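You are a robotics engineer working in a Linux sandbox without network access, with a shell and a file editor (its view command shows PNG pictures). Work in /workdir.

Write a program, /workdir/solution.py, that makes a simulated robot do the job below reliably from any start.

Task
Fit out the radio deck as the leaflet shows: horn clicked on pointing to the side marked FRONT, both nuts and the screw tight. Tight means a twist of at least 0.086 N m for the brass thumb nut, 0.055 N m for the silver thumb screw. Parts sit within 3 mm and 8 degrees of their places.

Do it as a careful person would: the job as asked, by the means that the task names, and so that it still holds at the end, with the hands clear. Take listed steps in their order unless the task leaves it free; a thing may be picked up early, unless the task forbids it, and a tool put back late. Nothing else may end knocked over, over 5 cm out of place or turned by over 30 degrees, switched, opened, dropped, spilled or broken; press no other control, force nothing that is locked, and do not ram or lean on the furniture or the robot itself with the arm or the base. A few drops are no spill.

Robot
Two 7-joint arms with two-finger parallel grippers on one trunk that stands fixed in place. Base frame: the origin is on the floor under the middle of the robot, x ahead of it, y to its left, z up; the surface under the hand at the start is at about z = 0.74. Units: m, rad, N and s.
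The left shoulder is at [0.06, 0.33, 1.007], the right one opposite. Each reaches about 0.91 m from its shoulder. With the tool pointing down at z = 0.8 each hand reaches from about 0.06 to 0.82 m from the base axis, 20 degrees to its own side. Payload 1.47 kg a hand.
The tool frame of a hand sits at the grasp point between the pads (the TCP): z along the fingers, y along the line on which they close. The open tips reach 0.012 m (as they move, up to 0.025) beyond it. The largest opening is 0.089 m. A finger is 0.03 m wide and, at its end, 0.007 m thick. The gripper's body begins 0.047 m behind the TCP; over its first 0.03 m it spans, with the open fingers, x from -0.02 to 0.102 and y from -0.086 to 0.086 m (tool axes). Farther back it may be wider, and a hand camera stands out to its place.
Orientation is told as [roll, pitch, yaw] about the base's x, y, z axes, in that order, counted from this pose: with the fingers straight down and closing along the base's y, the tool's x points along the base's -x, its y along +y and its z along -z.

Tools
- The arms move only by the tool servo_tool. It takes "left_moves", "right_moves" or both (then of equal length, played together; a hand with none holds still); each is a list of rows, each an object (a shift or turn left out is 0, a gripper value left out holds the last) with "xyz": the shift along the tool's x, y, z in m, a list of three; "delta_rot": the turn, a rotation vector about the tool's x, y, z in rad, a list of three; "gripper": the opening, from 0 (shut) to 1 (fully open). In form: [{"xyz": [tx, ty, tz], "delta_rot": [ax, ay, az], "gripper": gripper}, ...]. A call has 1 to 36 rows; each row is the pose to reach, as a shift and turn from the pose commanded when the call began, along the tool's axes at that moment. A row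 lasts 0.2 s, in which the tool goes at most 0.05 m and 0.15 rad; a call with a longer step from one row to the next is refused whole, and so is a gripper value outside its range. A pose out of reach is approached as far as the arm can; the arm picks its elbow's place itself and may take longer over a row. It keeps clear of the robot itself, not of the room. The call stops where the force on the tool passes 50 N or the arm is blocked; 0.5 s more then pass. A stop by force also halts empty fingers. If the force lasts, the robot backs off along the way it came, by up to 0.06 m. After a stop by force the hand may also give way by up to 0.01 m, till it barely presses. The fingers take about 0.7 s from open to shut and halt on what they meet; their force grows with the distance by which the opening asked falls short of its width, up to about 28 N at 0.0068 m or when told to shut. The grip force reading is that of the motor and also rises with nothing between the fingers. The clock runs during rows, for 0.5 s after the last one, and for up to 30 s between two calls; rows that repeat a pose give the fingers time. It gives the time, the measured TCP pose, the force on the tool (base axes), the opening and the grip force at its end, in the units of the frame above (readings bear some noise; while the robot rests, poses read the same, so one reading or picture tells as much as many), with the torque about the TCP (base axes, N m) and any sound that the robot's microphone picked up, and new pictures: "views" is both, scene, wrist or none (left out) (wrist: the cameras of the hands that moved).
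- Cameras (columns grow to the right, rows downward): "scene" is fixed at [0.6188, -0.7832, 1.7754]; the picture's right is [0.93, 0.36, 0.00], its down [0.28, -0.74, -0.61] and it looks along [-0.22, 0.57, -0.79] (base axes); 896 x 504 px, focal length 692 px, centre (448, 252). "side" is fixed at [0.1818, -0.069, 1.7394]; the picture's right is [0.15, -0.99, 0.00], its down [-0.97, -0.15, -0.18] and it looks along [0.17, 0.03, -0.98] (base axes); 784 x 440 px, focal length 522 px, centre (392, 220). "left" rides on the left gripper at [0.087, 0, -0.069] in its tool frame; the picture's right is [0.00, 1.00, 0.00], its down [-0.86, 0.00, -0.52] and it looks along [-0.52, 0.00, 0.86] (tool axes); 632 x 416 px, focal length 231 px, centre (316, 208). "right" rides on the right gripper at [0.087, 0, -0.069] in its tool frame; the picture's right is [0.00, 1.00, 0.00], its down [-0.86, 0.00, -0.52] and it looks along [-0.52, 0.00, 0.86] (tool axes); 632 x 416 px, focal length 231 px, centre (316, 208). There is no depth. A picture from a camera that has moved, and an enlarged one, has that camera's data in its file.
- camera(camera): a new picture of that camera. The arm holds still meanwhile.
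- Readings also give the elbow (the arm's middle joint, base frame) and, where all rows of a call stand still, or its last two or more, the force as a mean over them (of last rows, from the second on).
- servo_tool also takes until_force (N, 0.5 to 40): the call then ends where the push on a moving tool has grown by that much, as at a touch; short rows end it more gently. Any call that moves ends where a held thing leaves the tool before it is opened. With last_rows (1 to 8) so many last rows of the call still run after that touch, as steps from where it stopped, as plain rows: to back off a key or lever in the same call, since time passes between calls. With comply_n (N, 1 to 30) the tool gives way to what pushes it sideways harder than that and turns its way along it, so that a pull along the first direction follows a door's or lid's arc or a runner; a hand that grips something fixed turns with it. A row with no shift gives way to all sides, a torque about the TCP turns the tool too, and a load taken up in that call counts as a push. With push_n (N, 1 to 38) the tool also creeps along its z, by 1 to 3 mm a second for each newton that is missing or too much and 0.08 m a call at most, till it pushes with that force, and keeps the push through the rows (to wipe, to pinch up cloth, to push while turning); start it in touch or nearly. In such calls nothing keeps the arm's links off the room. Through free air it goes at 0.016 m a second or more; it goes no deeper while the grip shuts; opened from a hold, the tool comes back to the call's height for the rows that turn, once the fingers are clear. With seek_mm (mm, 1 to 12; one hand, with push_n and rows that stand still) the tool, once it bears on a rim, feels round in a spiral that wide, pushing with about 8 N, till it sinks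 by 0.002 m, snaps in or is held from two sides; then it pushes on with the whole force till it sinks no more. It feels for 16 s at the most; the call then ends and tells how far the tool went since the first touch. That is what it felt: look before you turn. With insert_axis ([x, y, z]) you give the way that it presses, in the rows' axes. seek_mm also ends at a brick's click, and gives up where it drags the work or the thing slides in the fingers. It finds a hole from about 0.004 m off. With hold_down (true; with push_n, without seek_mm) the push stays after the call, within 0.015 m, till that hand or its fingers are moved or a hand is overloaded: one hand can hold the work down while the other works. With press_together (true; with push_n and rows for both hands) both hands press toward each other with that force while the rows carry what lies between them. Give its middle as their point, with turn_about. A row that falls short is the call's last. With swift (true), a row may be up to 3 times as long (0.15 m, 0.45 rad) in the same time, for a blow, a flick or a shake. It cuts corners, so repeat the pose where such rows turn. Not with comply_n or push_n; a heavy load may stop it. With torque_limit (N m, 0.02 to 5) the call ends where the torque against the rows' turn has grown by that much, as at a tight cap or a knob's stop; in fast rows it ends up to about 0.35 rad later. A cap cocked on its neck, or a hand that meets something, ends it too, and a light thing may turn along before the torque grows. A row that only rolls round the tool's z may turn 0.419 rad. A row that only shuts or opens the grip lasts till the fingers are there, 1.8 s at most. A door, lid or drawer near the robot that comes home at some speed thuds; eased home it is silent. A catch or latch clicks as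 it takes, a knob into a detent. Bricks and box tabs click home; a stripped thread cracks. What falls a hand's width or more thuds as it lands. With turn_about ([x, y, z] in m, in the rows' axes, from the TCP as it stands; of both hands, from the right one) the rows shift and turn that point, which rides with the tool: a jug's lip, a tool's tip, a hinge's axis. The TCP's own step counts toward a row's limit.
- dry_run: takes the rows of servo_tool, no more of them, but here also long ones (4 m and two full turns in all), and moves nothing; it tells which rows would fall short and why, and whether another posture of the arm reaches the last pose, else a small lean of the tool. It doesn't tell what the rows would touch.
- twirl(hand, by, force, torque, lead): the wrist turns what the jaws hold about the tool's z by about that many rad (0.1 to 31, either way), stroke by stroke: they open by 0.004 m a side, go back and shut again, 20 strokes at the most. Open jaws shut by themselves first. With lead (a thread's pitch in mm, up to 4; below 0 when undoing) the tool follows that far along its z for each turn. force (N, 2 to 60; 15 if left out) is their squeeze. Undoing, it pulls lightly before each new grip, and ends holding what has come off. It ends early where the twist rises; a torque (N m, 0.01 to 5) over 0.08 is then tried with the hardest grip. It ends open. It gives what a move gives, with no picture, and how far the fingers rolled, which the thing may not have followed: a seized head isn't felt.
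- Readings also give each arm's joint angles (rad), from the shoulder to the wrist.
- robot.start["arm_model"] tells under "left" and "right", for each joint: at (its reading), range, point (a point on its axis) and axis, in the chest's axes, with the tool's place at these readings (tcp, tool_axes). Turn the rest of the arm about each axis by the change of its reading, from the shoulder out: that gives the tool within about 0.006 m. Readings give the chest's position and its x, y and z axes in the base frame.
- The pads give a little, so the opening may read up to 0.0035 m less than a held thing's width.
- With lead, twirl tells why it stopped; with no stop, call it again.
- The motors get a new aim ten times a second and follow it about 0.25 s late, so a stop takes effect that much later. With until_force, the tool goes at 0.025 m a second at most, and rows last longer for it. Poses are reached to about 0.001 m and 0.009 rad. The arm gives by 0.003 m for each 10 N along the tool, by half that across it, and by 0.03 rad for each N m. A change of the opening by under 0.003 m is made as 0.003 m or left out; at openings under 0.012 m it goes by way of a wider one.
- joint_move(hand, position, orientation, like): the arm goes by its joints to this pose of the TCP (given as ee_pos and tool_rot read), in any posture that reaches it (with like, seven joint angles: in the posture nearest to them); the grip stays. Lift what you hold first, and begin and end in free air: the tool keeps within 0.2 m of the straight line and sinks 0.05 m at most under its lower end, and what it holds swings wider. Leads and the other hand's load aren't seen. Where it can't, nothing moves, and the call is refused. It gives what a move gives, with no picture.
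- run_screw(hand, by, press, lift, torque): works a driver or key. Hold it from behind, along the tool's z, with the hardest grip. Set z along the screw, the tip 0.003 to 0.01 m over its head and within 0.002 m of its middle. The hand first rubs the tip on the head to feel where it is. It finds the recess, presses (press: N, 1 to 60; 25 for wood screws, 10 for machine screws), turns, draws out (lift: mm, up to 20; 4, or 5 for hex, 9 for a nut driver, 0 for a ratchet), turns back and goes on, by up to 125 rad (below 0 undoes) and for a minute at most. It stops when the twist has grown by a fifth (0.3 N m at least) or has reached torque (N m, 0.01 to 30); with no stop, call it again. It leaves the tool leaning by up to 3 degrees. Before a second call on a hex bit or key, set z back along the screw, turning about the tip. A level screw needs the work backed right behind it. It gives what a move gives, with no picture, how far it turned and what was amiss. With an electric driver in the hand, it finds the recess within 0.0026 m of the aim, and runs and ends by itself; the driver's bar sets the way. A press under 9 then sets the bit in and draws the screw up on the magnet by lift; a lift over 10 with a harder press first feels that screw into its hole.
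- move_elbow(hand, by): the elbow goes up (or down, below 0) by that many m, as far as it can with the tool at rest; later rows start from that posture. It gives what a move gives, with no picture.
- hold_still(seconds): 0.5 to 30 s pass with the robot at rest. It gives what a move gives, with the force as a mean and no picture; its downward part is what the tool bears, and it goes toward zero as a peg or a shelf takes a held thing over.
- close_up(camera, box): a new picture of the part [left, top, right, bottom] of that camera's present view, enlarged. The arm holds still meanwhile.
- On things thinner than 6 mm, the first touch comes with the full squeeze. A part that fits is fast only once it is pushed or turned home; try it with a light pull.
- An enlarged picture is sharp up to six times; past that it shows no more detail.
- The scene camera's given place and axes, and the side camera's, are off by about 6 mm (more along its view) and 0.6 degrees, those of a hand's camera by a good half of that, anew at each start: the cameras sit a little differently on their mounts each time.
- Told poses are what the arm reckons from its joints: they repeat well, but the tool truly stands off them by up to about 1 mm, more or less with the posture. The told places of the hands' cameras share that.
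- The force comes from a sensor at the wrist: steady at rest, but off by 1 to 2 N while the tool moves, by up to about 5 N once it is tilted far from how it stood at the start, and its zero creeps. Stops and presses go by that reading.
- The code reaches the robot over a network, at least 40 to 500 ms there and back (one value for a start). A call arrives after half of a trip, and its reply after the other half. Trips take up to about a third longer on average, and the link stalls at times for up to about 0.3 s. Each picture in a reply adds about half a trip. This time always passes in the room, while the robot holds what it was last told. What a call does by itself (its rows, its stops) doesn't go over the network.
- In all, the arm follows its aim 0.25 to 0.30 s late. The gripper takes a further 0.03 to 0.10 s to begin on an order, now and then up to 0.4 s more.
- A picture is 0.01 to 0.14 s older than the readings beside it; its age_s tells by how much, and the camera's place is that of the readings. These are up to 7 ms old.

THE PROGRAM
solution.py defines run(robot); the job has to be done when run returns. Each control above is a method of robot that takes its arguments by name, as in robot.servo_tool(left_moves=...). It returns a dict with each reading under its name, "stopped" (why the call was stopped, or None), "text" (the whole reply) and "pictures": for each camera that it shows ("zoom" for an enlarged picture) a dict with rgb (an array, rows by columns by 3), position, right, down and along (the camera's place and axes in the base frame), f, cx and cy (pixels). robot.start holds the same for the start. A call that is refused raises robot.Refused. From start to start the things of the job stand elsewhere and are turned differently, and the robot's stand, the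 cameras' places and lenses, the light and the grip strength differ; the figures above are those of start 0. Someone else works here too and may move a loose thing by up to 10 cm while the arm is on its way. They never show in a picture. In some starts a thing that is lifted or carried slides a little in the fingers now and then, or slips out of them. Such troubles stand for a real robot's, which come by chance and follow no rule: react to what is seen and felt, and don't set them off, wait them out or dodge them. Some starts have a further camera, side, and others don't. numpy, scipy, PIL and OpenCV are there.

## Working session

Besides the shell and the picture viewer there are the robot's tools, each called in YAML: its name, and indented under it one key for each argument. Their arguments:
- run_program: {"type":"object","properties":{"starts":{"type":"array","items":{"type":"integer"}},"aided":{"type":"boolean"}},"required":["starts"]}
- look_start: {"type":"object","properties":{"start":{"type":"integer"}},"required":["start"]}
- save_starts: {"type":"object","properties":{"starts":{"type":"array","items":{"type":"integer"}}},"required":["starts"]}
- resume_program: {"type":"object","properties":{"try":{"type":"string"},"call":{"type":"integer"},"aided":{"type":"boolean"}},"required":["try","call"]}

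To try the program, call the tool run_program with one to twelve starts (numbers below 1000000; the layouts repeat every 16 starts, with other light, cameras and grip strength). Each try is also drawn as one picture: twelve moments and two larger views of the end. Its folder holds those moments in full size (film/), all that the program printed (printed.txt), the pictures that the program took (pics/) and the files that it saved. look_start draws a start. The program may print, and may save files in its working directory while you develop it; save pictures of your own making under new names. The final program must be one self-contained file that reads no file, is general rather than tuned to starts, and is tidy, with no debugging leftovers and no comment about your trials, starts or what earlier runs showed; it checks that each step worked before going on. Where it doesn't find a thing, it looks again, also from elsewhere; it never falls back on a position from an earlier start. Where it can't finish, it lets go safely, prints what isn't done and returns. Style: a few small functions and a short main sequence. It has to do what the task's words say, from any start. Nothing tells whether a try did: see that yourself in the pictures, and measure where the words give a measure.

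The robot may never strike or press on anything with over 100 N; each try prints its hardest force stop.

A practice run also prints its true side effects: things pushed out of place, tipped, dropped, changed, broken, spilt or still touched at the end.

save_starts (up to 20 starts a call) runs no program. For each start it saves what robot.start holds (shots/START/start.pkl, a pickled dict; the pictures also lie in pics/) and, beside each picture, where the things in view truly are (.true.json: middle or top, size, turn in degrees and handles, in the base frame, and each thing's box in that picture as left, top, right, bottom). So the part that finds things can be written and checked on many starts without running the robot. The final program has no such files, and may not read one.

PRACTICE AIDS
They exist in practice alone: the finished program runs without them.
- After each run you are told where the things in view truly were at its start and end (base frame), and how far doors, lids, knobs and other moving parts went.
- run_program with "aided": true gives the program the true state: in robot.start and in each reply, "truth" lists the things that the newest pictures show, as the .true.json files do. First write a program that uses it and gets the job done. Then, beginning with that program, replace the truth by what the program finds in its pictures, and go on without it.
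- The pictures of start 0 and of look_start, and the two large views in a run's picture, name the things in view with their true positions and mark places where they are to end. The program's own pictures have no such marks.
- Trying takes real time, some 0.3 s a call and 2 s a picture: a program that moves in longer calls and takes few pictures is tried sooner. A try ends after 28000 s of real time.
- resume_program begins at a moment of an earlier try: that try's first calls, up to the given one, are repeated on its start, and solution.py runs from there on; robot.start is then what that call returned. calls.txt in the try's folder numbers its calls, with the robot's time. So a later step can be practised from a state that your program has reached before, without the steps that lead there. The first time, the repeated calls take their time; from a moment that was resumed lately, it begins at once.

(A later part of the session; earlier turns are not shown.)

```bash
cd /workdir; cat src/a_geom.py src/b_shape.py src/c_models.py src/d_fit.py
```

```text
"""Fits out the radio deck: servo, clamp, two nuts, horn, screw and pack, in the leaflet's order."""
import cv2
import numpy as np
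from scipy import ndimage
from scipy.spatial.transform import Rotation

MM = 0.001
X, Y, UP = np.eye(3)


# ---------------------------------------------------------------- poses (4 x 4 matrices)

def pose(at=(0, 0, 0), turn=(0, 0, 0)):
    T = np.eye(4)
    T[:3, :3] = Rotation.from_rotvec(turn).as_matrix()
    T[:3, 3] = at
    return T


def flat(x, y, z, yaw):
    return pose((x, y, z), (0, 0, yaw))


def inv(T):
    return np.linalg.inv(T)


def apply(T, points):
    return np.asarray(points, float) @ T[:3, :3].T + T[:3, 3]


def dot(a, b):
    return (a * b).sum(-1)


def turn_of(T):
    return Rotation.from_matrix(T[:3, :3]).as_rotvec()


def yaw_of(T):
    return np.arctan2(T[1, 0] - T[0, 1], T[0, 0] + T[1, 1])


def angle(a, b):
    return np.arccos(np.clip(dot(a, b), -1, 1))


def swing(a, b):
    """The rotation vector that takes direction a to direction b by the nearest way."""
    axis = np.cross(a, b)
    return angle(a, b) * unit(axis if norm(axis) > 1e-9 else np.cross(a, np.roll(a, 1)))


def wrap(a):
    return (a + np.pi) % (2 * np.pi) - np.pi


def norm(v):
    return np.linalg.norm(v, axis=-1)


def unit(v):
    return v / (norm(v)[..., None] + 1e-12)


def raised(T, by):
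    return pose(by * UP) @ T


def turned(T, turn, about):
    """T turned by a rotation vector of the base frame about a point."""
    return pose(about, turn) @ pose(-np.asarray(about)) @ T


def between(a, b, step):
    """Poses from a (left out) to b by the nearest way, at most step apart."""
    by = inv(a) @ b
    n = int(max(norm(by[:3, 3]) / step, norm(turn_of(by)) / 0.13)) + 1
    return [a @ pose(t * by[:3, 3], t * turn_of(by)) for t in np.arange(1, n + 1) / n]


# ---------------------------------------------------------------- shapes (drawn in mm)

class Shape:
    """Edges and coloured marks to look for in pictures, and the convex solids that can hide them."""

    def __init__(self, spacing):
        self.spacing = spacing
        self.points, self.tangents = np.zeros((0, 3)), np.zeros((0, 3))
        self.solids, self.rounds, self.marks = [], [], {}

    def add(self, points, tangents):
        self.points = np.vstack([self.points, points * MM])
        self.tangents = np.vstack([self.tangents, tangents])

    def mark(self, colour, *groups):
        self.marks[colour] = np.vstack(groups) * MM

    def count(self, length, least):
        return max(least, int(length / self.spacing))

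    def line(self, a, b):
        a, b = np.array(a, float), np.array(b, float)
        n = self.count(norm(b - a), 1)
        self.add(a + np.outer((np.arange(n) + 1) / (n + 1), b - a), np.tile(unit(b - a), (n, 1)))

    def path(self, corners, z):
        for a, b in zip(corners[:-1], corners[1:]):
            self.line((*a, z), (*b, z))

    def outline(self, corners, z):
        self.path([*corners, corners[0]], z)

    def ring(self, x, y, r, z):
        count = self.count(2 * np.pi * r, 16)
        self.add(circle(x, y, r, z, count), np.cross(UP, circle(0, 0, 1, 0, count)))

    def solid(self, corners, z0, z1):
        sides = unit(np.roll(corners, -1, 0) - corners)
        out = np.c_[sides[:, 1], -sides[:, 0]]
        planes = np.c_[out, 0 * out[:, 0], (out * corners).sum(1) * MM]
        self.solids.append(np.vstack([planes, [0, 0, 1, z1 * MM], [0, 0, -1, -z0 * MM]]))

    def prism(self, corners, z0, z1, foot=True):
        corners = np.array(corners, float)
        self.solid(corners, z0, z1)
        self.outline(corners, z1)
        if foot:
            self.outline(corners, z0)
        for c in corners:
            self.line((*c, z0), (*c, z1))

    def box(self, x0, x1, y0, y1, z0, z1, foot=True):
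        self.prism(rectangle(x0, x1, y0, y1), z0, z1, foot)

    def cylinder(self, x, y, r, z0, z1, foot=True, top=True):
        self.solid(circle(x, y, r, 0, 20)[:, :2], z0, z1)
        self.rounds.append((x * MM, y * MM, r * MM, np.linspace(z0, z1, self.count(z1 - z0, 2) + 2)[1:-1] * MM))
        for z in [z0] * foot + [z1] * top:
            self.ring(x, y, r, z)

    def edges(self, eye):
        """All edge points and their directions, with the contours of round parts as seen from eye."""
        points, tangents = [self.points], [self.tangents]
        for x, y, r, zs in self.rounds:
            away = np.arctan2(eye[1] - y, eye[0] - x)
            half = np.arccos(min(1.0, r / np.hypot(eye[1] - y, eye[0] - x)))
            for a in (away - half, away + half):
                points.append(np.c_[x + r * np.cos(a) + 0 * zs, y + r * np.sin(a) + 0 * zs, zs])
                tangents.append(np.tile(UP, (len(zs), 1)))
        return np.vstack(points), np.vstack(tangents)

    def depth(self, eye, points, grow=-0.06 * MM):
        """How far along the way from each point to eye (0 to 1) the last solid is left; 0 if none is met."""
        depth = np.zeros(len(points))
        for planes in self.solids:
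            gap = planes[:, 3] + grow - points @ planes[:, :3].T
            rate = (eye - points) @ planes[:, :3].T
            t = gap / np.where(abs(rate) < 1e-12, 1e-12, rate)
            enter = np.where(rate <= -1e-12, t, 0).max(1).clip(0)
            leave = np.where(rate > -1e-12, t, 1).min(1)
            depth = np.maximum(depth, leave * (enter < leave))
        return depth


def circle(x, y, r, z, count=12):
    a = np.linspace(0, 2 * np.pi, count, endpoint=False)
    return np.c_[x + r * np.cos(a), y + r * np.sin(a), z + 0 * a]


def grid(xs, ys, zs):
    return np.stack(np.meshgrid(xs, ys, zs), -1).reshape(-1, 3)


def rectangle(x0, x1, y0, y1):
    return np.array([(x0, y0), (x1, y0), (x1, y1), (x0, y1)], float)


def rounded(half, y0, y1, r=3.0):
    a = np.radians([0, 30, 60, 90])
    arc = r * np.c_[np.cos(a), np.sin(a)]
    return np.vstack([(half - r, y0 + r) + arc[:, ::-1] * (1, -1), (half - r, y1 - r) + arc,
                      (r - half, y1 - r) + arc[:, ::-1] * (-1, 1), (r - half, y0 + r) - arc])


def deck_shape():
    """x runs from the servo's well to the tray; FRONT is on the side of -y."""
    s = Shape(1.3)
    s.box(-100, 100, -40, 40, 2, 11.1, foot=False)
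    s.box(-96.1, 93.5, -29.9, 29.9, 11.1, 14.3, foot=False)
    s.outline(rectangle(-70.7, -25.7, -39.7, -30.7), 11.2)
    s.box(-9.05, -6.65, -26.7, 26.7, 14.3, 28.5, foot=False)
    s.box(94.1, 95.9, -26.7, 26.7, 14.3, 28.5, foot=False)
    for d in (-1, 1):
        s.box(*sorted((-48 + d * 21.1, -48 + d * 28.4)), -13.55, 13.55, 14.3, 42, foot=False)
        s.box(*sorted((-48 + d * 28.4, -48 + d * 41.15)), -13.55, 13.55, 14.3, 44.2, foot=False)
        s.box(-69.1, -26.9, *sorted((d * 11.85, d * 13.55)), 14.3, 30, foot=False)
        s.box(-9.05, 95.9, *sorted((d * 24.3, d * 26.7)), 14.3, 28.5, foot=False)
        s.cylinder(-48 + d * 35, 0, 2.08, 44.2, 55, foot=False, top=False)
        s.ring(-91.3, d * 26.1, 0.95, 16.5)
        s.ring(-17.9, d * 26.1, 0.95, 16.5)
    return s


def servo_shape():
    s = Shape(0.9)
    s.box(-20.1, 20.1, -9.85, 9.85, 0.3, 37.5)
    s.cylinder(-10, 0, 6.9, 37.5, 39.4, foot=False)
    s.cylinder(-10, 0, 2.8, 39.4, 44.2, foot=False)
    s.ring(-10, 0, 1.3, 44.2)
    s.outline(rectangle(-20.1, 20.1, -9.85, 9.85), 6.7)
    s.outline(rectangle(-20.1, 20.1, -9.85, 9.85), 24.8)
    for d in (-1, 1):
        s.box(*sorted((d * 20.1, d * 27.35)), -9.3, 9.3, 26.3, 28.5)
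        s.ring(d * 24.07, -5, 2.25, 28.7)
        s.ring(d * 24.07, 5, 2.25, 28.7)
    s.mark("grey", grid([0, 8, 16], [-6, 0, 6], [0.3, 37.5]), grid([-14, 0, 14], [-9.85, 9.85], [31, 35]))
    s.mark("yellow", circle(-10, 0, 2.1, 44.2), circle(-10, 0, 2.8, 42))
    return s


def clamp_shape():
    s = Shape(1.0)
    for d in (-1, 1):
        s.solid(rectangle(*sorted((d * 20.9, d * 42.1)), -15, 15), 0.15, 4.85)
        s.solid(rectangle(-42.1, 42.1, *sorted((d * 10.57, d * 15))), 0.15, 4.85)
        for z in (0.15, 4.85):
            s.ring(d * 35.1, 0, 2.58, z)
    for z in (0.15, 4.85):
        s.outline(rectangle(-42.1, 42.1, -15, 15), z)
        s.outline(rectangle(-20.9, 20.9, -10.57, 10.57), z)
    s.mark("blue", grid([-38, -27, 27, 38], [-10, 10], [0.15, 4.85]), grid([-10, 10], [-12.8, 12.8], [0.15, 4.85]))
    return s


def nut_shape():
    s = Shape(0.5)
    s.cylinder(0, 0, 7.02, 0, 9)
    s.ring(0, 0, 2.17, 0)
    s.ring(0, 0, 2.17, 9)
    s.mark("yellow", circle(0, 0, 4.6, 0), circle(0, 0, 4.6, 9), circle(0, 0, 7.02, 4.5))
    return s


def horn_shape():
    s = Shape(0.6)
    s.cylinder(0, 0, 7.05, 0.2, 7.5)
    s.prism([(-3.5, -28.8), (3.5, -28.8), (5.28, -3), (-5.28, -3)], 2.4, 7.3)
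    s.ring(0, 0, 1.62, 7.5)
    s.ring(0, -19.04, 1.45, 7.3)
    s.ring(0, -24.57, 1.45, 7.3)
    s.mark("red", circle(0, 0, 5.3, 7.5), circle(0, 0, 7.05, 4), grid([-2.7, 2.7], [-10, -15, -22], [2.4, 7.3]))
    return s


def screw_shape():
    s = Shape(0.45)
    s.cylinder(0, 0, 6.3, 10.7, 19.1)
    s.cylinder(0, 0, 3.5, 7.5, 10.7, top=False)
    s.cylinder(0, 0, 1.2, 0.2, 7.5, top=False)
    s.mark("grey", circle(0, 0, 4.5, 19.1), circle(0, 0, 4.9, 10.7), circle(0, 0, 6.3, 15), circle(0, 0, 1.2, 3, 6))
    return s


def pack_shape():
    s = Shape(1.3)
    s.box(-47.8, 47.8, -23.35, 23.35, 0.3, 24.5)
    s.line((-47.8, 9, 24.5), (47.8, 9, 24.5))
    s.ring(42.1, 1.8, 2.7, 24.5)
    s.ring(42.1, -13.3, 2.7, 24.5)
    along = [-40, -30, -10, 10, 30, 40]
    s.mark("yellow", grid(along, [11.5, 21], [24.5]), grid(along, [-15, 0, 15], [0.3]), grid(along, [-23.35, 23.35], [12]))
    s.mark("grey", grid(along[:-1], [-20, -12, 5], [24.5]))
    return s


def finger_shape():
    """x across the finger, y up from its tip, z outward from the face of its pad."""
    s = Shape(0.7)
    pad, plate = rounded(14.6, 1.25, 36), rounded(15.6, 0, 38)
    s.solid(pad, 0.2, 2.3)
    s.solid(plate, 2.3, 7.3)
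    s.solid(rounded(8.2, 6, 50), 7.3, 14)
    for corners, z in ((pad, 0.2), (plate, 7.3)):
        s.path([(-corners[3, 0], 27), *corners[12:], *corners[:4], (corners[3, 0], 27)], z)
    s.line((14.7, 0.9, 2.3), (14.7, 0.9, 7.3))
    return s


def tip_reach(width):
    """How far the finger tips lie beyond the TCP at an opening; they swing on links of 55 mm."""
    return np.sqrt(0.055 ** 2 - (width / 2 - 0.0089) ** 2) - 0.0304


def finger_poses(width):
    return [flat(0, 0, 0, side) @ pose((0, width / 2, tip_reach(width)), (-np.pi / 2, 0, 0)) for side in (0, np.pi)]


def board_shape():
    """The board under the deck, with the rests of the clamp and the horn, and the screw's holder."""
    s = Shape(5.0)
    s.box(-301, 301, -111, 111, -10, 0)
    s.box(-246.5, -240.5, 22.5, 68.5, 0, 8)
    s.box(-192, -186, 22.5, 68.5, 0, 8)
    s.box(-141, -129, 36.5, 42.5, 0, 2.5)
    s.cylinder(-135, 62, 2.5, 0, 3)
    s.box(138, 142, -52, -48, 0, 1.5)
    for side in (-1, 1):
        s.box(*sorted((140 + 2.4 * side, 140 + 6 * side)), -55, -45, 0, 9)
        s.box(135, 145, *sorted((2.4 * side - 50, 6 * side - 50)), 0, 9)
    return s


DECK, BOARD, FINGER = deck_shape(), board_shape(), finger_shape()


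# ---------------------------------------------------------------- pictures and edge fitting

class Picture:
    """An image with its lens and the pose of its camera (x right, y down, z along the view)."""

    def __init__(self, data, frame=np.eye(4)):
        self.rgb = np.asarray(data["rgb"])
        self.f, self.centre = data["f"], np.array([data["cx"], data["cy"]]) - 0.5
        self.size = np.array(self.rgb.shape[1::-1])
        self.told = pose(data["position"])
        axes = np.array([data["right"], data["down"], data["along"]]).T
        self.told[:3, :3] = Rotation.from_matrix(axes).as_matrix()
        self.camera = self.told = frame @ self.told
        self.screens, self.fields = [], {}
        self.smooth = cv2.GaussianBlur(self.rgb.astype(np.float32), (0, 0), 0.9)

    def pixels(self, local):
        return self.f * local[..., :2] / np.maximum(local[..., 2:], 1e-3) + self.centre

    def project(self, points):
        return self.pixels(apply(inv(self.camera), points))

    def at_height(self, uv, z):
        """Where the rays through these pixels meet a level."""
        rays = np.concatenate([(uv - self.centre) / self.f, np.ones_like(uv[..., :1])], -1) @ self.camera[:3, :3].T
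        return self.camera[:3, 3] + rays * (z - self.camera[2, 3]) / np.minimum(rays[..., 2:], -1e-3)

    def inside(self, uv, margin=3):
        return ((uv > margin) & (uv < self.size - 1 - margin)).all(-1)

    def screened(self, points):
        """Which points are covered by the hand or by another known thing."""
        hidden = np.zeros(len(points), bool)
        for shape, T, grow in self.screens:
            hidden |= shape.depth(apply(inv(T), self.camera[:3, 3]), apply(inv(T), points), grow) > 0
        return hidden


def sample(image, uv):
    uv = uv.astype(np.float32)
    return cv2.remap(image, uv[..., 0], uv[..., 1], cv2.INTER_LINEAR, borderMode=cv2.BORDER_REPLICATE)


def visible_edges(shape, picture, seen):
    """The shape's edge points in view, none twice in a place, with their pixels and normals; seen is its pose in the camera."""
    eye = inv(seen)[:3, 3]
    points, tangents = shape.edges(eye)
    uv = picture.pixels(apply(seen, points))
    along = picture.pixels(apply(seen, points + 0.1 * MM * tangents)) - uv
    keep = picture.inside(uv) & (norm(along) > 0.03 * MM * picture.f / norm(eye))
    keep[keep] = (shape.depth(eye, points[keep]) == 0) & ~picture.screened(apply(picture.camera @ seen, points[keep]))
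    cells = np.floor(uv[keep] * norm(eye) / (0.8 * shape.spacing * MM * picture.f)) @ (1, 4096)
    keep = np.flatnonzero(keep)[np.sort(np.unique(cells, return_index=True)[1])]
    return points[keep], uv[keep], unit(along[keep])[:, ::-1] * (1, -1)


def nearest_edges(picture, uv, normals, reach):
    """The offset along each normal (pixels) of the likeliest edge within reach, and its contrast."""
    step = max(0.5, reach / 12)
    offsets = np.arange(-np.ceil(reach / step) - 2, np.ceil(reach / step) + 3) * step
    across = uv[:, None] + offsets[:, None] * normals[:, None]
    side = (normals[:, ::-1] * (1, -1))[:, None] * max(1.5, step)
    profile = sum(sample(picture.smooth, across + k * side) for k in (-1, 0, 1)) / 3
    slope = norm(profile[:, 2:] - profile[:, :-2]) / (2 * min(step, 1.0))
    before, peak, after = slope[:, :-2], slope[:, 1:-1], slope[:, 2:]
    worth = np.sqrt(peak) * np.exp(-0.7 * (offsets[2:-2] / reach) ** 2) * (peak >= before) * (peak > after)
    best = np.arange(len(uv)), worth.argmax(1)
    bend = np.minimum(before[best] - 2 * peak[best] + after[best], -1e-6)
    fine = np.clip(0.5 * (before[best] - after[best]) / bend, -0.5, 0.5)
    return offsets[2:-2][best[1]] + fine * step, peak[best] * (worth[best] > 0)


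def edge_field(smooth, blur):
    """Per pixel, the direction of the edge as (cos, sin) of its doubled angle, faded where it is weak."""
    gx, gy = (cv2.Sobel(smooth, cv2.CV_32F, dx, 1 - dx, scale=1 / 8) for dx in (1, 0))
    xx, yy, xy = (gx * gx).sum(2), (gy * gy).sum(2), (gx * gy).sum(2)
    return cv2.GaussianBlur(np.dstack([xx - yy, 2 * xy]) / (xx + yy + 25)[..., None], (0, 0), blur)


def doubled(normals):
    return np.c_[normals[:, 0] ** 2 - normals[:, 1] ** 2, 2 * normals[:, 0] * normals[:, 1]]


def best_slide(picture, uv, normals, reach):
    """The shift, up to reach pixels, that lays most of the points on edges of their direction, and its score."""
    step = 2 ** max(0, int(np.log2(reach / 8)))
    if step not in picture.fields:
        picture.fields[step] = edge_field(picture.smooth, 0.7 * step)
    ticks = np.arange(-int(reach / step), int(reach / step) + 1) * step
    shifts = np.stack(np.meshgrid(ticks, ticks), -1).reshape(-1, 2)
    some = slice(None, None, 1 + len(uv) // 400)
    score = (sample(picture.fields[step], uv[some] + shifts[:, None]) * doubled(normals[some])).sum(2).mean(1)
    return shifts[score.argmax()], score.max() * len(uv)


def fit_edges(views, seen_at, spread, slides, reaches=(1.5, 1.5, 1.0, 1.0, 0.7, 0.5, 0.4)):
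    """Finds the unknowns x (zero at first, give or take spread) that lay shapes' edges on pictures.

    views are pairs of shape and picture, and seen_at(x) gives each shape's pose in its camera. The shapes are
    first slid whole by up to slides, then each edge point looks for its edge within reaches (all in mm).
    Also returns, for each edge point in view, whether it was found.
    """
    spread = np.array(spread, float)
    x = np.zeros(len(spread))
    for stage, reach in enumerate([*slides, *reaches]):
        poses = seen_at(x)
        nudged = [seen_at(x + 1e-6 * e) for e in np.eye(len(x))]
        rows, misses, weights, found = [], [], [], []
        for k, (shape, picture) in enumerate(views):
            points, uv, normals = visible_edges(shape, picture, poses[k])
            if len(points) < 5:
                continue
            scale = picture.f * MM / np.median(apply(poses[k], points)[:, 2])
            if stage < len(slides):
                offset = normals @ best_slide(picture, uv, normals, reach * scale)[0]
                contrast = np.full(len(uv), 9.0)
            else:
                offset, contrast = nearest_edges(picture, uv, normals, max(1.5, reach * scale))
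            rows.append(np.array([((picture.pixels(apply(n[k], points)) - uv) * normals).sum(1)
                                  for n in nudged]).T / (1e-6 * scale))
            misses.append(offset / scale)
            weights.append(contrast ** 2 / (contrast ** 2 + 9) * min(1.0, scale / 4) ** 2)
            found.append((contrast > 2) & (abs(offset) < max(0.9, 0.3 * scale)))
        if not rows:
            return x, np.zeros(1, bool)
        J, miss, weight = np.vstack(rows), np.concatenate(misses), np.concatenate(weights)
        dx = np.zeros(len(x))
        for _ in range(6):
            w = weight / (1 + ((miss - J @ dx) / (0.3 * reach)) ** 2) / max(0.6, reach) ** 2
            dx = np.linalg.solve((J.T * w) @ J + np.diag(spread ** -2), (J.T * w) @ miss - x / spread ** 2)
        x = x + dx
    return x, np.concatenate(found)


def fit_pose(shape, picture, guess, spread, slides, axes=np.eye(3), **options):
    """A shape's pose near a guess, and which of its edges were found; spread is along and about the axes."""
    middle = apply(guess, shape.points.mean(0))

    def moved(x):
        return pose(axes @ x[:3]) @ turned(guess, axes @ x[3:], middle)
    x, found = fit_edges([(shape, picture)], lambda x: [inv(picture.camera) @ moved(x)], spread, slides, **options)
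    return moved(x), found
```

```bash
cd /workdir; cat src/e_hand.py src/f_plan.py src/g_move.py
```

```text
# ---------------------------------------------------------------- one arm with its gripper and camera

FULL_OPENING = 0.0887
DOWN = pose(turn=(0, np.pi, 0))
UPPER_ARM, FOREARM, WRIST_OFFSET, WRIST_TO_TCP = 0.2977, 0.3511, 0.076, 0.247


class Trouble(Exception):
    """A step did not work; the message says what was seen or felt."""


class Hand:
    """Its poses are in the world, which is the deck's frame once the deck is found; base is the robot's pose there."""

    def __init__(self, robot, side):
        self.robot, self.side, self.reply = robot, side, robot.start
        self.sign = 1 if side == "left" else -1
        self.base, self.fix, self.slack = np.eye(4), np.eye(4), np.eye(4)
        self.root = np.add(robot.start["chest position"], robot.start["arm_model"][side]["point"][0])
        self.tool = self.read_pose()
        picture = Picture(robot.start["pictures"][side])
        self.lens = picture.f, picture.centre, picture.size
        self.mount = inv(self.tool) @ picture.told
        self.parked, self.opening = False, FULL_OPENING

    def read(self, name):
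        return np.array(self.reply[f"{self.side}_{name}"], float)

    def read_pose(self):
        turn = Rotation.from_euler("xyz", self.read("tool_rot")).as_rotvec()
        return self.base @ pose(self.read("ee_pos"), turn) @ DOWN @ self.slack

    @property
    def width(self):
        return float(self.read("grip_width"))

    @property
    def shoulder(self):
        return apply(self.base, self.root)

    def anchor(self, deck):
        """Moves the world's origin to where this hand's camera saw the deck."""
        self.base, self.tool = inv(deck) @ self.base, inv(deck) @ self.tool

    def posture(self, at, axis):
        """With the elbow up: the span from shoulder to wrist, the wrist's bend, and where its roll is zero."""
        top = at - WRIST_TO_TCP * axis - self.shoulder
        forearm = unit(top)
        for _ in range(4):
            zero = unit(forearm - dot(forearm, axis)[..., None] * axis)
            wrist = top - WRIST_OFFSET * zero
            span, out = norm(wrist), unit(wrist)
            cosine = (FOREARM ** 2 + span ** 2 - UPPER_ARM ** 2) / (2 * FOREARM * span)
            droop = 0.22 + np.arccos(np.clip(cosine, -1, 1))[..., None]
            forearm = np.cos(droop) * out - np.sin(droop) * unit(UP - out[..., 2:] * out)
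        return span, angle(forearm, axis), zero

    def roll(self, T):
        zero = self.posture(T[..., :3, 3], T[..., :3, 2])[2]
        return np.arctan2(dot(T[..., :3, 1], zero), dot(T[..., :3, 0], zero))

    def rolled(self, at, axis, roll):
        """The tool pose at a place, pointing along axis, with the last joint at about that angle."""
        zero = self.posture(at, axis)[2]
        x = np.cos(roll) * zero - np.sin(roll) * np.cross(axis, zero)
        T = pose(at)
        T[:3, :3] = np.c_[x, np.cross(axis, x), axis]
        return T

    def present_roll(self):
        joint = self.sign * self.read("joint angles")[6]
        return joint + wrap(self.roll(self.tool) - joint)

    def strain(self, T):
        """How awkward tool poses are for this arm; infinite where they are out of reach."""
        span, bend, _ = self.posture(T[..., :3, 3], T[..., :3, 2])
        roll = abs(self.roll(T))
        across = -self.sign * apply(inv(self.base), T[..., :3, 3] - WRIST_TO_TCP * T[..., :3, 2])[..., 1]
        beyond = np.maximum(0, [40 * (span - 0.615), 4 * (0.28 - span), 2 * (roll - 2.3), 2 * (0.8 - bend),
                                2 * (bend - 2.0), 3 * across]).sum(0)
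        within = (0.2 < span) & (span < 0.641) & (0.5 < bend) & (bend < 2.5) & (roll < 2.8) & (across < 0.25)
        return np.where(within, 0.5 * span + 0.02 * roll + beyond, np.inf)

    def call(self, control, **arguments):
        """Any control other than rows that moves this arm."""
        self.reply = getattr(self.robot, control)(hand=self.side, **arguments)
        self.tool = self.read_pose()
        return self.reply

    def is_at(self, T):
        told = self.read_pose()
        return norm(T[:3, 3] - told[:3, 3]) < 3.5 * MM and norm(turn_of(inv(T) @ told)) < 0.03

    def raise_elbow(self):
        """The elbow wanders sideways on long moves; it goes back up once it leans over."""
        out = unit(self.tool[:3, 3] - WRIST_TO_TCP * self.tool[:3, 2] - self.shoulder)
        elbow = apply(self.base, self.read("elbow")) - self.shoulder
        if abs(elbow @ unit(np.cross(out, UP))) > 0.07:
            self.call("move_elbow", by=0.3)

    def follow(self, poses, opening=None, **options):
        """Goes through tool poses, one to a row. Tells whether it got through without a stop."""
        for first in range(0, len(poses), 36):
            steps = [self.slack @ inv(self.tool) @ T @ inv(self.slack) for T in poses[first:first + 36]]
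            rows = [{"xyz": T[:3, 3].tolist(), "delta_rot": turn_of(T).tolist()} for T in steps]
            if opening is not None:
                self.opening = min(opening, FULL_OPENING)
                rows[0]["gripper"] = float(self.opening / FULL_OPENING)
            self.reply = self.robot.servo_tool(**{f"{self.side}_moves": rows}, **options)
            aim = poses[first + len(steps) - 1]
            there = self.is_at(aim) and not self.reply["stopped"] and "push_n" not in options
            self.tool = aim if there else self.read_pose()
            if self.reply["stopped"]:
                return False
        return True

    def leg(self, goal):
        """Poses from here to goal, straight on and with the last joint kept within its range."""
        a, first, last = self.tool, self.present_roll(), self.roll(goal)
        shift, lean = goal[:3, 3] - a[:3, 3], goal[:3, 2] - a[:3, 2]
        n = int(max(norm(shift) / 0.02, abs(last - first) / 0.09, norm(lean) / 0.05)) + 1
        return [self.rolled(a[:3, 3] + t * shift, unit(a[:3, 2] + t * lean), first + t * (last - first))
                for t in np.arange(n + 1) / n]

    def straight(self, goal, step=0.02, **options):
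        return self.follow(between(self.tool, goal, step), **options)

    def twist(self, by, opening, **options):
        """Sets the fingers, then turns the last joint alone."""
        turns = np.linspace(0, by, int(abs(by) / 0.2) + 2)
        return self.follow([self.tool @ inv(self.slack) @ flat(0, 0, 0, a) @ self.slack for a in turns], opening, **options)

    def grip(self, opening):
        self.follow([self.tool] * 3, opening=opening)

    def picture(self, point=None, radius=None):
        """The camera's whole view, or a close-up of a ball round a point. It also tells the tool's exact pose."""
        if point is None:
            data = self.robot.camera(camera=self.side)["pictures"][self.side]
        else:
            f, centre, size = self.lens
            local = apply(inv(self.tool @ self.mount @ self.fix), point)
            depth = max(local[2], 0.03)
            half = size / 2 * np.clip(2 * f * radius * norm(local) / depth ** 2 / size[1], 1 / 6, 1)
            middle = np.clip(f * local[:2] / depth + centre, half, size - half)
            box = np.r_[middle - half, middle + half].round().astype(int).tolist()
            data = self.robot.close_up(camera=self.side, box=box)["pictures"]["zoom"]
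        picture = Picture(data, self.base)
        self.tool = picture.told @ inv(self.mount)
        picture.camera = picture.told @ self.fix
        picture.screens = [(FINGER, self.tool @ T, 0.8 * MM) for T in finger_poses(self.width)]
        return picture


# ---------------------------------------------------------------- the parts, and how to take them where they belong

TABLE = -10 * MM
LEANS = np.radians([0, 15, 35, 55, 75, 90, 105, 125, 145, 165, 180, -165, -145, -125, -105, -90, -75, -55, -35, -15])
PAD_SPOTS = np.array([(0, 7), (0, 5), (0, 3.2), (9, 5), (-9, 5), (9, 3.2), (-9, 3.2), (7.5, 2.2), (-7.5, 2.2),
                      (12.5, 5), (-12.5, 5)]) * MM
YAWS = np.radians(np.arange(0, 360, 15))
ROOM_TO_TAKE, ROOM_TO_LEAVE = 10 * MM, 4.5 * MM


def grasps_of(pinches):
    """Tool poses in a part's frame, with their widths and how loosely they hold.

    A pinch is the yaw of the line on which the fingers close (None: the part's z), the width and the point taken.
    """
    poses, widths, costs = [], [], []
    for yaw, width, point in pinches:
        frame = pose(np.array(point) * MM, (np.pi / 2, 0, 0) if yaw is None else (0, 0, yaw - np.pi / 2))
        for flip in (0, np.pi):
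            for lean in LEANS:
                T = frame @ pose(turn=(0, np.pi + lean, 0)) @ flat(0, 0, 0, flip)
                for aside, deep in PAD_SPOTS:
                    poses.append(T @ pose((aside, 0, deep - tip_reach(width * MM))))
                    widths.append(width * MM)
                    costs.append(60 * (0.007 - deep) + 40 * abs(aside))
    return np.array(poses), np.array(widths), np.array(costs)


class Part:
    """ups are the directions of its own frame that can point up while it lies still, the usual one first.

    seat gives its x on the deck, its height when it is put on, and the height at which it begins to go in (mm).
    """

    def __init__(self, name, shape, ups, pinches, seat, yaws=(0,)):
        self.name, self.shape, self.yaws = name, shape, yaws
        self.seat, self.entry = pose((seat[0] * MM, 0, seat[1] * MM)), seat[2] * MM
        self.middle = (shape.points.min(0) + shape.points.max(0)) / 2
        self.radius = norm(shape.points - self.middle).max()
        self.rests = [self.resting(pose(turn=swing(up, UP))) for up in ups]
        self.grasps, self.widths, self.looseness = grasps_of(pinches)
        self.round = len(yaws) > 2
        self.pose, self.held, self.fitted = None, None, False

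    def resting(self, T):
        """The pose turned as T, with its middle over the origin and its lowest point at z = 0."""
        return pose((*-apply(T, self.middle)[:2], -apply(T, self.shape.points)[:, 2].min())) @ T

    def twins(self, T):
        """The poses that look the same as T. Of a round part on its side, those with x level."""
        if self.round and abs(T[2, 2]) < 0.7:
            return [T @ flat(0, 0, 0, np.arctan2(-T[2, 0], T[2, 1]))]
        return [T @ flat(0, 0, 0, yaw) for yaw in self.yaws]

    def like(self, T, other):
        """The pose that looks the same as T and is turned the least from the other."""
        if self.round:
            return T @ flat(0, 0, 0, yaw_of(inv(T) @ other))
        return min(self.twins(T), key=lambda twin: norm(turn_of(inv(twin) @ other)))

    def offset(self, T, other):
        """How far apart, and how far turned from each other, two poses of the part are."""
        return norm(apply(T, self.middle) - apply(other, self.middle)), norm(turn_of(inv(self.like(T, other)) @ other))

    @property
    def place(self):
        return apply(self.pose, self.middle)


def make_parts():
    across, nut = np.pi / 2, nut_shape()
    return [
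        Part("servo", servo_shape(), [UP, Y, -Y], [(across, 19.7, (0, 0, 30)), (0, 54.7, (0, 0, 24))], (-48, 15.7, 45.5)),
        Part("clamp", clamp_shape(), [UP], [(across, 30, (0, 0, 4.2))], (-48, 44.2, 57.2), (0, np.pi)),
        Part("first nut", nut, [UP, Y], [(0, 14.2, (0, 0, 6.3))], (-13, 53.9, 57.2), YAWS),
        Part("second nut", nut, [UP, Y], [(0, 14.2, (0, 0, 6.3))], (-83, 53.9, 57.2), YAWS),
        Part("horn", horn_shape(), [UP, -UP, X, -X], [(0, 14.1, (0, 0, 6.2)), (across, 35.9, (0, -10.9, 4.8))], (-58, 55.3, 60.8)),
        Part("screw", screw_shape(), [UP, Y, -UP], [(0, 12.6, (0, 0, 15)), (None, 18.9, (0, 0, 9.6))], (-58, 59.6, 63.5), YAWS),
        Part("pack", pack_shape(), [UP, -UP, Y, -Y, X, -X], [(across, 46.7, (0, 0, 20)), (None, 24.5, (0, 0, 12.2))], (43.6, 14.3, 30)),
    ]


def lattice(x0, x1, y0, y1, z0, z1, spacing=9.0):
    """Points on the faces of a box (mm)."""
    ticks = [np.linspace(a, b, int((b - a) / spacing) + 2) for a, b in ((x0, x1), (y0, y1), (z0, z1))]
    points = grid(*ticks)
    return points[((points == points.min(0)) | (points == points.max(0))).any(1)] * MM


def finger_points(opening):
    """The outlines of the fingers' plates and spines, in the tool's frame."""
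    plate = np.vstack([rounded(15.6, 0, 38), np.c_[np.arange(-10.5, 11, 3), np.zeros(8)],
                       [(x, y) for x in (-15.6, 15.6) for y in range(6, 36, 4)]])
    spine = np.array([(x, y) for x in (-8.2, -2.7, 2.7, 8.2) for y in (6, 14, 25, 40)])
    points = np.vstack([np.c_[outline, np.full(len(outline), z)]
                        for outline, z in ((plate, 0.2), (plate, 3.8), (plate, 7.3), (spine, 11), (spine, 14))]) * MM
    return np.vstack([apply(T, points) for T in finger_poses(opening)])


def body_points(opening):
    """The gripper's links, its body and camera, and the wrist, in the tool's frame."""
    links = opening / MM / 2 + 42
    camera = apply(pose((0.087, 0, -0.069), (0, -0.547, 0)), lattice(-13, 13, -14, 14, -26, 1))
    return np.vstack([lattice(-19, 19, -links + 20, links - 20, -30, -22), lattice(-20, 20, -links, links, -80, -47, 13),
                      lattice(-58, 38, -45, 45, -140, -90, 16), lattice(-48, 48, -48, 48, -290, -150, 24), camera])


class Relief:
    """The heights of what stands on the table, on a grid of 1 mm, for a hand to keep clear of."""
    HALF = np.array([480, 380])

    def __init__(self, parts):
        x, y = np.indices(2 * self.HALF + 1) * MM - self.HALF[:, None, None] * MM
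        leaflet, neighbours = np.clip((y - 0.122) * 1.45, 0, 0.28), 0.07 * (x < -0.355)
        self.exact = TABLE + np.maximum(leaflet, neighbours)
        for shape, T in [(BOARD, np.eye(4)), (DECK, np.eye(4))] + [(p.shape, p.pose) for p in parts if p.pose is not None]:
            self.draw(shape, T)
        self.near, self.wide = (ndimage.maximum_filter(self.exact, size) for size in (3, 17))
        self.low = ndimage.minimum_filter(self.exact, 5)

    def cells(self, points):
        cells = np.clip(np.rint(points[..., :2] / MM).astype(int) + self.HALF, 0, 2 * self.HALF)
        return cells[..., 0], cells[..., 1]

    def draw(self, shape, T):
        i, j = self.cells(apply(T, shape.points))
        i, j = np.mgrid[i.min():i.max() + 1, j.min():j.max() + 1].reshape(2, -1)
        ground = np.c_[(np.c_[i, j] - self.HALF) * MM, np.full(len(i), TABLE)]
        depth = shape.depth(apply(inv(T), ground + UP), apply(inv(T), ground))
        self.exact[i, j] = np.maximum(self.exact[i, j], TABLE + depth)

    def gap(self, heights, poses, points):
        """For each pose, how far the lowest of the points that ride with it is above the heights."""
        placed = points @ np.swapaxes(poses[..., :3, :3], -1, -2) + poses[..., None, :3, 3]
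        return (placed[..., 2] - heights[self.cells(placed)]).min(-1)


def grasp_costs(hands, relief, part, T, room, seated=False):
    """For each hand and grasp, the cost of holding the part that way at pose T; infinite where it can't be done."""
    tools = T @ part.grasps
    lean, skew = angle(tools[:, :3, 2], -UP), abs(tools[:, 2, 1])
    costs = np.array([hand.strain(tools) + hand.strain(raised(tools, 0.04)) for hand in hands]) / 2
    costs += part.looseness + 1.5 * lean + 2 * skew + [[0.1 * hand.parked] for hand in hands]
    costs[:, (lean > 1.1) | (skew > 0.45)] = np.inf
    if seated:
        costs[:, tools[:, 2, 0] < -0.3] = np.inf
    if seated and "nut" in part.name:
        costs[:, (lean > 0.01) | (norm(part.grasps[:, :2, 3]) > 1 * MM)] = np.inf
    for width in np.unique(part.widths):
        some = np.flatnonzero(np.isfinite(costs).any(0) & (part.widths == width))
        fingers = np.vstack([finger_points(width), finger_points(width + room)])
        fits = relief.gap(relief.near, tools[some], fingers) > 0.4 * MM
        body = relief.gap(relief.wide, tools[some], body_points(width + room))
        costs[:, some] += np.where(fits & (body > 6 * MM), 30 * np.maximum(0, 0.025 - body), np.inf)
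    return costs


def free_spots(relief, radius, count=4):
    """Places on the board with room round them, well apart from one another."""
    clear = ndimage.distance_transform_edt(abs(relief.exact) < 0.5 * MM) * MM
    clear = np.minimum(clear, radius + 0.03) - 0.05 * norm(np.indices(clear.shape).T - relief.HALF).T * MM
    spots = []
    for _ in range(count):
        cell = np.array(np.unravel_index(clear.argmax(), clear.shape))
        spots.append((cell - relief.HALF) * MM)
        clear[max(0, cell[0] - 70):cell[0] + 70, max(0, cell[1] - 70):cell[1] + 70] = -1
    return spots


def plan(hands, relief, part):
    """The hand, the grasp and the pose to set the part down in: its seat, or a stop on the way to a better grasp."""
    def costs_at(poses, room, seated=False):
        return np.array([grasp_costs(hands, relief, part, T, room, seated) for T in poses])
    twins, seats = part.twins(part.pose), part.twins(part.seat)
    here, ahead, stops = costs_at(twins, ROOM_TO_TAKE), costs_at(seats, ROOM_TO_LEAVE, seated=True), []
    if (here.min(0) + ahead).min() > 6:
        rests = part.rests[1:] if part.name == "screw" else part.rests
        stops = [flat(*spot, 0, yaw) @ rest for spot in free_spots(relief, part.radius)
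                 for rest in rests for yaw in YAWS[::2]]
        stops = [T for T in stops if relief.gap(relief.wide, T, part.shape.points) > -0.5 * MM]
        there, best = costs_at(stops, ROOM_TO_TAKE), ahead.min(0)
        for _ in range(2):
            via = there + (there + best).min((1, 2))[:, None, None] + 1
            best = np.minimum(best, via.min(0))
        ahead = np.concatenate([ahead, via])
    total = here.min(0) + ahead
    if not np.isfinite(total.min()):
        raise Trouble("no hand has a clear way to take it")
    goal, hand, grasp = np.unravel_index(total.argmin(), total.shape)
    part.pose = twins[here[:, hand, grasp].argmin()]
    return hands[hand], grasp, (seats + stops)[goal], goal < len(seats)


# ---------------------------------------------------------------- moving about

class Job:
    def __init__(self, robot):
        self.hands = [Hand(robot, side) for side in ("left", "right")]
        self.parts = make_parts()

    def relief(self, without=None):
        return Relief([part for part in self.parts if part is not without])

    def screen(self, picture, without=None):
        """Tells a picture which known things may stand in front of what is looked for."""
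        known = [(DECK, np.eye(4))] * (without is not DECK)
        known += [(part.shape, part.pose) for part in self.parts if part.pose is not None and part is not without]
        picture.screens = picture.screens[:2] + [(shape, T, -0.2 * MM) for shape, T in known]
        return picture


def glide(hand, way, opening=None):
    """Through free air, by way of some poses."""
    way = [hand.tool, *way]
    if not hand.follow([T for a, b in zip(way, way[1:]) for T in between(a, b, 0.03)], opening):
        raise Trouble(f"the {hand.side} arm was stopped: {hand.reply['stopped']}")


def travel(hand, goal, relief=None, cargo=np.zeros((0, 3)), margin=0.03, opening=None):
    """Goes up, across and down to goal, with the hand and the cargo's points a margin above everything."""
    poses = np.array(hand.leg(goal))
    lifts = np.zeros(len(poses))
    if relief is not None:
        points = np.vstack([finger_points(opening or hand.width), finger_points(hand.width), cargo,
                            body_points(max(hand.width, opening or 0))])
        lifts = ndimage.maximum_filter1d(np.maximum(0, margin - relief.gap(relief.wide, poses, points)), 5)
    way = [raised(T, lift) for T, lift in zip(poses, lifts)]
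    glide(hand, way[:1] * 2)
    for first in range(0, len(way), 24):
        glide(hand, way[first:first + 24], opening)
        hand.raise_elbow()
    if not hand.is_at(way[-1]):
        glide(hand, way[-1:])
    if not hand.is_at(way[-1]):
        raise Trouble(f"the {hand.side} arm does not reach")
    glide(hand, [goal])


def park(hand, relief=None):
    if not hand.parked:
        aside = hand.shoulder + hand.base[:3, :3] @ (0.27, 0.17 * hand.sign, 0.02)
        travel(hand, hand.rolled(aside, -UP, -0.5 * hand.sign), relief, margin=0.08)
        hand.parked = True


def bring_out(job, hand, relief=None):
    """Makes room for a hand to work."""
    park(job.hands[hand is job.hands[0]], relief)
    hand.parked = False


def overlook(hand, spot, height, ahead, lean=0.3):
    """The tool pose that has the camera straight above a spot, with the fingers on the side opposite to ahead."""
    out = unit(np.array([*ahead[:2], 0]))
    T = pose(turn=lean * np.cross(out, UP)) @ flat(0, 0, 0, np.arctan2(-out[1], -out[0])) @ DOWN
    return pose(spot + height * UP - apply(T, hand.mount[:3, 3])) @ T
```

```bash
cd /workdir; cat src/h_see.py src/i_find.py
```

```text
# ---------------------------------------------------------------- finding the deck

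def board_in(picture, level):
    """The pose of the green board in a picture, up to a half turn; None unless it is all there."""
    red, green, blue = cv2.GaussianBlur(picture.smooth, (0, 0), 1).transpose(2, 0, 1)
    mask = ((green > 1.12 * red + 3) & (green > blue + 2)).astype(np.uint8)
    mask = cv2.morphologyEx(mask, cv2.MORPH_OPEN, np.ones((3, 3)))
    for outline in cv2.findContours(cv2.dilate(mask, np.ones((9, 9))), cv2.RETR_EXTERNAL, cv2.CHAIN_APPROX_NONE)[0]:
        within = cv2.drawContours(np.zeros_like(mask), [outline], 0, 1, -1) & mask
        points = picture.at_height(np.argwhere(within)[:, ::-1].astype(float), level)
        centre, size, turn = cv2.minAreaRect(points[:, :2].astype(np.float32))
        if abs(max(size) - 0.595) < 0.035 and abs(min(size) - 0.215) < 0.025:
            return flat(*centre, level, np.radians(turn + 90 * (size[0] < size[1])))
    return None


def find_deck(job):
    """Looks down from high above until the board is in view, and anchors both hands to the deck on it."""
    hand = job.hands[0]
    bring_out(job, hand)
    for x, y in ((0.5, 0.02), (0.62, 0.1), (0.42, -0.08), (0.5, 0.25), (0.55, -0.15)):
        travel(hand, overlook(hand, np.array([x, y, 0.75]), 0.44, X, 0.45), opening=FULL_OPENING)
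        fit_fingers(hand)
        board = board_in(hand.picture(), 0.74 - TABLE)
        if board is not None:
            picture = hand.picture(board[:3, 3], 0.12)
            deck, found = max((fit_pose(DECK, picture, board @ flat(0, 0, 0, yaw), (0.01, 0.01, 0.002, 0.002, 0.002, 0.03),
                                        (15, 6)) for yaw in (0, np.pi)), key=lambda fit: fit[1].mean())
            if found.mean() > 0.5:
                for each in job.hands:
                    each.anchor(flat(*deck[:3, 3], yaw_of(deck)))
                return
    raise Trouble("the deck is nowhere to be seen")


def fit_fingers(hand):
    """Finds how the camera truly sits from where it sees the fingers. Returns the picture."""
    picture = hand.picture(hand.tool[:3, 3], 0.04)
    picture.screens, fingers = [], finger_poses(hand.width)
    x, found = fit_edges([(FINGER, picture)] * 2,
                         lambda x: [inv(hand.mount @ hand.fix @ pose(x[:3], x[3:])) @ T for T in fingers],
                         [0.004] * 3 + [0.006] * 3, (9, 4, 2))
    if found.mean() > 0.6:
        hand.fix = hand.fix @ pose(x[:3], x[3:])
    return picture


def calibrate(job, hand):
    """Sees the servo's well from four sides, and fits the camera's seat and the deck's pose together."""
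    relief, well = job.relief(), np.array([-0.048, 0, 0.04])
    bring_out(job, hand, relief)
    out = (well - hand.shoulder) * (1, 1, 0)
    at = well + 0.07 * UP - unit(out) * max(0, norm(out) - 0.66)
    pictures, close = [], []
    for roll in (-2.2, -0.75, 0.75, 2.2):
        travel(hand, hand.rolled(at, -UP, roll * hand.sign), relief, opening=0.06)
        if abs(roll) < 1:
            close.append(fit_fingers(hand))
        pictures.append(hand.picture(well, 0.05))
    views = [(DECK, picture) for picture in pictures] + [(FINGER, picture) for picture in close for _ in range(2)]
    fingers = finger_poses(hand.width) * len(close)

    def seen_at(x):
        fix, deck, slack = hand.fix @ pose(x[:3], x[3:6]), pose(x[6:9], x[9:12]), pose(x[12:15], x[15:])
        return [inv(p.told @ fix) @ deck for p in pictures] + [inv(hand.mount @ fix) @ slack @ T for T in fingers]
    spread = [0.002] * 3 + [0.006] * 3 + [0.006, 0.006, 0.003, 0.002, 0.002, 0.02] + [0.0006] * 3 + [0.002] * 3
    x, found = fit_edges(views, seen_at, spread, (8, 4, 2))
    if found.mean() < 0.6:
        raise Trouble(f"the {hand.side} camera does not make out the deck")
    hand.fix, hand.slack = hand.fix @ pose(x[:3], x[3:6]), pose(x[12:15], x[15:])
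    hand.mount, hand.tool = inv(hand.slack) @ hand.mount, hand.tool @ hand.slack
    hand.anchor(pose(x[6:9], x[9:12]))


# ---------------------------------------------------------------- finding the parts

LOOKOUTS = [(0, (-0.165, -0.04), 0.36, Y), (1, (0.165, -0.04), 0.36, Y), (0, (-0.04, -0.07), 0.3, Y + X),
            (1, (0.04, -0.07), 0.3, Y - X), (0, (-0.24, -0.1), 0.27, Y - X), (1, (0.25, -0.1), 0.27, Y + X)]
FAIR_SHARE, GOOD_SHARE = 0.63, 0.8


def tint(rgb, colour):
    """How much (0 to 1) pixels are of a colour."""
    r, g, b = np.moveaxis(np.log(rgb + 10.0), -1, 0)
    ruddy, golden = r - g, g - b
    margin = {"grey": 0.2 - np.maximum(abs(ruddy), 0.8 * abs(golden)), "red": ruddy - 0.7, "blue": -0.3 - golden,
              "yellow": 0.7 * np.minimum(golden - np.maximum(0.5, 0.33 + 1.3 * ruddy), 0.4 + 2 * ruddy)}[colour]
    return np.clip(0.5 + 6 * margin, 0, 1)


def likeness(shape, picture, T):
    """How well (0 to 1) the worst of a shape's colours shows where it should."""
    shares, eye = [], apply(inv(T), picture.camera[:3, 3])
    for colour, marks in shape.marks.items():
        points = apply(T, marks[shape.depth(eye, marks) == 0])
        uv = picture.project(points[~picture.screened(points)])
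        if picture.inside(uv).sum() > 2:
            shares.append(tint(sample(picture.smooth, uv[None, picture.inside(uv)]), colour).mean())
    return min(shares, default=0)


def stands_out(image, size):
    """What is left of an image when all patches wider than size are taken away."""
    return cv2.morphologyEx(image.astype(np.float32), cv2.MORPH_TOPHAT, np.ones((size, size)))


def paint(part, rgb):
    """How much each cell (1 mm) of a plan of the table has of the look that sets this part apart."""
    light = rgb.max(-1) / np.median(rgb.max(-1))
    if part.name == "servo":
        return stands_out(tint(rgb, "grey") * (light < 0.65), 58)
    if part.name == "screw":
        return stands_out(tint(rgb, "grey") * (light > 0.65), 21)
    if part.round:
        return stands_out(np.log((rgb[..., 1] + 6) / (rgb[..., 2] + 6)), 19) * tint(rgb, "yellow")
    return tint(rgb, next(iter(part.shape.marks)))


def sightings(job, part, picture, count=4):
    """The places where a picture shows a patch of the part's look and size, the likeliest first."""
    points = np.moveaxis(np.mgrid[-0.35:0.35:MM, -0.19:0.135:MM], 0, -1)
    points = np.dstack([points, np.full(points.shape[:2], part.middle[2])])
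    uv, heed = picture.project(points), np.ones(picture.rgb.shape[:2], np.float32)
    for shape, T, _ in job.screen(picture, part).screens:
        outline = cv2.convexHull(picture.project(apply(T, shape.points)).astype(np.int32))
        cv2.fillConvexPoly(heed, outline, 0.3 * (shape is DECK and part.name != "servo"))
    look = paint(part, sample(picture.smooth, uv)) * sample(cv2.erode(heed, np.ones((3, 3))), uv) * picture.inside(uv)
    score = cv2.GaussianBlur(look, (0, 0), 0.5 * part.radius / MM, borderType=cv2.BORDER_CONSTANT)
    peaks = (score == ndimage.maximum_filter(score, int(1.5 * part.radius / MM))) & (score > 0.06)
    return [np.average(points, (0, 1), look * (norm(points - peak) < 1.3 * part.radius) + 1e-9)
            for peak in points[peaks][np.argsort(-score[peaks])[:count]]]


def settled(part, T, picture, relief):
    """A fitted pose put right by the knowledge that the part lies on something."""
    T = part.twins(T)[0]
    up = max((sign * rest[2, :3] for rest in part.rests for sign in (1, -1)), key=lambda up: up @ T[2, :3])
    if angle(up, T[2, :3]) < (0.14 if part.round else 0.05):
        T = turned(T, swing(T[:3, :3] @ up, UP), apply(T, part.middle))
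    gap, ray = relief.gap(relief.low, T, part.shape.points), apply(T, part.middle) - picture.camera[:3, 3]
    return pose(-gap * ray / ray[2]) @ T if -15 * MM < gap < 4 * MM else T


def slid(part, picture, T, reach):
    """A pose shifted across the view, by up to reach, onto the picture's edges, and how well it lies there."""
    _, uv, normals = visible_edges(part.shape, picture, inv(picture.camera) @ T)
    if len(uv) < 30:
        return 0, T
    middle = apply(T, part.middle)
    shift, score = best_slide(picture, uv, normals, reach * picture.f / norm(middle - picture.camera[:3, 3]))
    T = pose(picture.at_height(picture.project(middle) + shift, middle[2]) - middle) @ T
    return score * (1 + likeness(part.shape, picture, T)), T


def tipped(part, picture, T):
    """Tips, turns and lifts a guess step by step while it lies better on the picture's edges."""
    reach = 0.001 + 0.1 * part.radius
    score, T = slid(part, picture, T, reach)
    for _ in range(6):
        middle = apply(T, part.middle)
        ray = unit(middle - picture.camera[:3, 3])
        steps = [turned(T, sign * turn, middle) for sign in (1, -1) for turn in (0.13 * X, 0.13 * Y, 0.05 * UP)]
        steps += [pose(sign * 0.006 * ray) @ T for sign in (1, -1) if not part.round]
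        better, step = max((slid(part, picture, step, reach) for step in steps), key=lambda pair: pair[0])
        if better < 1.01 * score:
            break
        score, T = better, step
    return T


def guesses(part, picture, relief, place, rests, reach):
    """The part laid down near a place in every way, each slid onto the picture's edges; the best few."""
    ticks = np.linspace(-0.7, 0.7, 21) * part.radius
    around, tried = relief.exact[relief.cells(place + grid(ticks, ticks, [0]))], []
    for level in np.unique(np.round([np.median(around), around.min(), min(around.max(), np.median(around) + 0.008)], 3)):
        for rest in rests:
            middle = picture.at_height(picture.project(place), level + apply(rest, part.middle)[2])
            yaws = [0] if part.round and abs(rest[2, 2]) > 0.7 else np.radians(np.arange(0, 360, 8))
            tried += [slid(part, picture, flat(*middle[:2], level, yaw) @ rest, reach) for yaw in yaws]
    best = []
    for _, T in sorted(tried, key=lambda pair: -pair[0]):
        if len(best) < 5 and all(part.offset(T, other)[1] > 0.3 or abs(T - other)[2, 3] > 5 * MM for other in best):
            best.append(T)
    return best


def trials(part, picture, relief, place, reach):
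    """Batches of guesses, from the likely to the unlikely."""
    if part.pose is not None:
        yield [slid(part, picture, part.pose, reach)[1]]
    usual = 2 if part.name == "screw" else 1
    yield guesses(part, picture, relief, place, part.rests[:usual], reach)
    yield guesses(part, picture, relief, place, part.rests[usual:], reach)


def judge(part, picture, relief, guess, slack):
    """Fits a guess. Gives what speaks for the outcome, the share of its edges that were found, and its pose."""
    T, found = fit_pose(part.shape, picture, guess, (0.005, 0.005, 0.004 * slack, 0.1 * slack, 0.1 * slack, 0.15), (3,))
    like, gap = likeness(part.shape, picture, T), relief.gap(relief.low, T, part.shape.points)
    expected = part.pose is not None and np.less(part.offset(T, part.pose), (0.005, 0.3)).all()
    odd = int(T[2, 2] < 0.7 and part.name != "screw") + int(relief.exact[relief.cells(T[:3, 3])] > 0.01)
    plausible = 1 - 0.06 * slack - 0.15 * odd - min(0.25, 30 * max(0, abs(gap) - 2 * MM))
    if found.mean() * (1 if expected else plausible) < FAIR_SHARE or len(found) < 40 or like < (0.05 if expected else 0.25):
        return 0, 0, None
    return (found.sum() - 0.7 * (~found).sum()) * (1 + like) * plausible, found.mean(), T


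def recognise(job, part, hand, place):
    """Takes a close-up of a place and sets the part's pose from it, or to None where the part is not there."""
    relief, reach = job.relief(without=part), 0.004 + 0.4 * part.radius
    picture = job.screen(hand.picture(place, part.radius + reach), part)
    best = 0, 0, None
    for batch in trials(part, picture, relief, place, reach):
        fits = [judge(part, picture, relief, T, 0.1) for T in batch]
        fits += [judge(part, picture, relief, tipped(part, picture, T), 1) for T in batch[:3]]
        best = max([best] + fits, key=lambda fit: fit[0])
        if best[1] > GOOD_SHARE:
            break
    if best[2] is not None and not part.round:
        flips = [best[2] @ pose(part.middle, np.pi * axis) @ pose(-part.middle) for axis in (X, Y, UP)]
        best = max([best] + [judge(part, picture, relief, T, 1) for T in flips], key=lambda fit: fit[0])
    part.pose = None if best[2] is None else settled(part, best[2], picture, relief)


def search(job, parts):
    """Looks for the parts from one lookout after another until all are found."""
    for side, spot, height, ahead in LOOKOUTS:
        if any(part.pose is None for part in parts):
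            hand, spot, relief = job.hands[side], np.array([*spot, 0]), job.relief()
            bring_out(job, hand, relief)
            travel(hand, overlook(hand, spot, height, ahead), relief, margin=0.05, opening=FULL_OPENING)
            picture = hand.picture(spot, 0.52 * height)
            for part in sorted(parts, key=lambda part: -part.radius):
                for place in sightings(job, part, picture) if part.pose is None else []:
                    recognise(job, part, hand, place)
                    if part.pose is not None:
                        break
```

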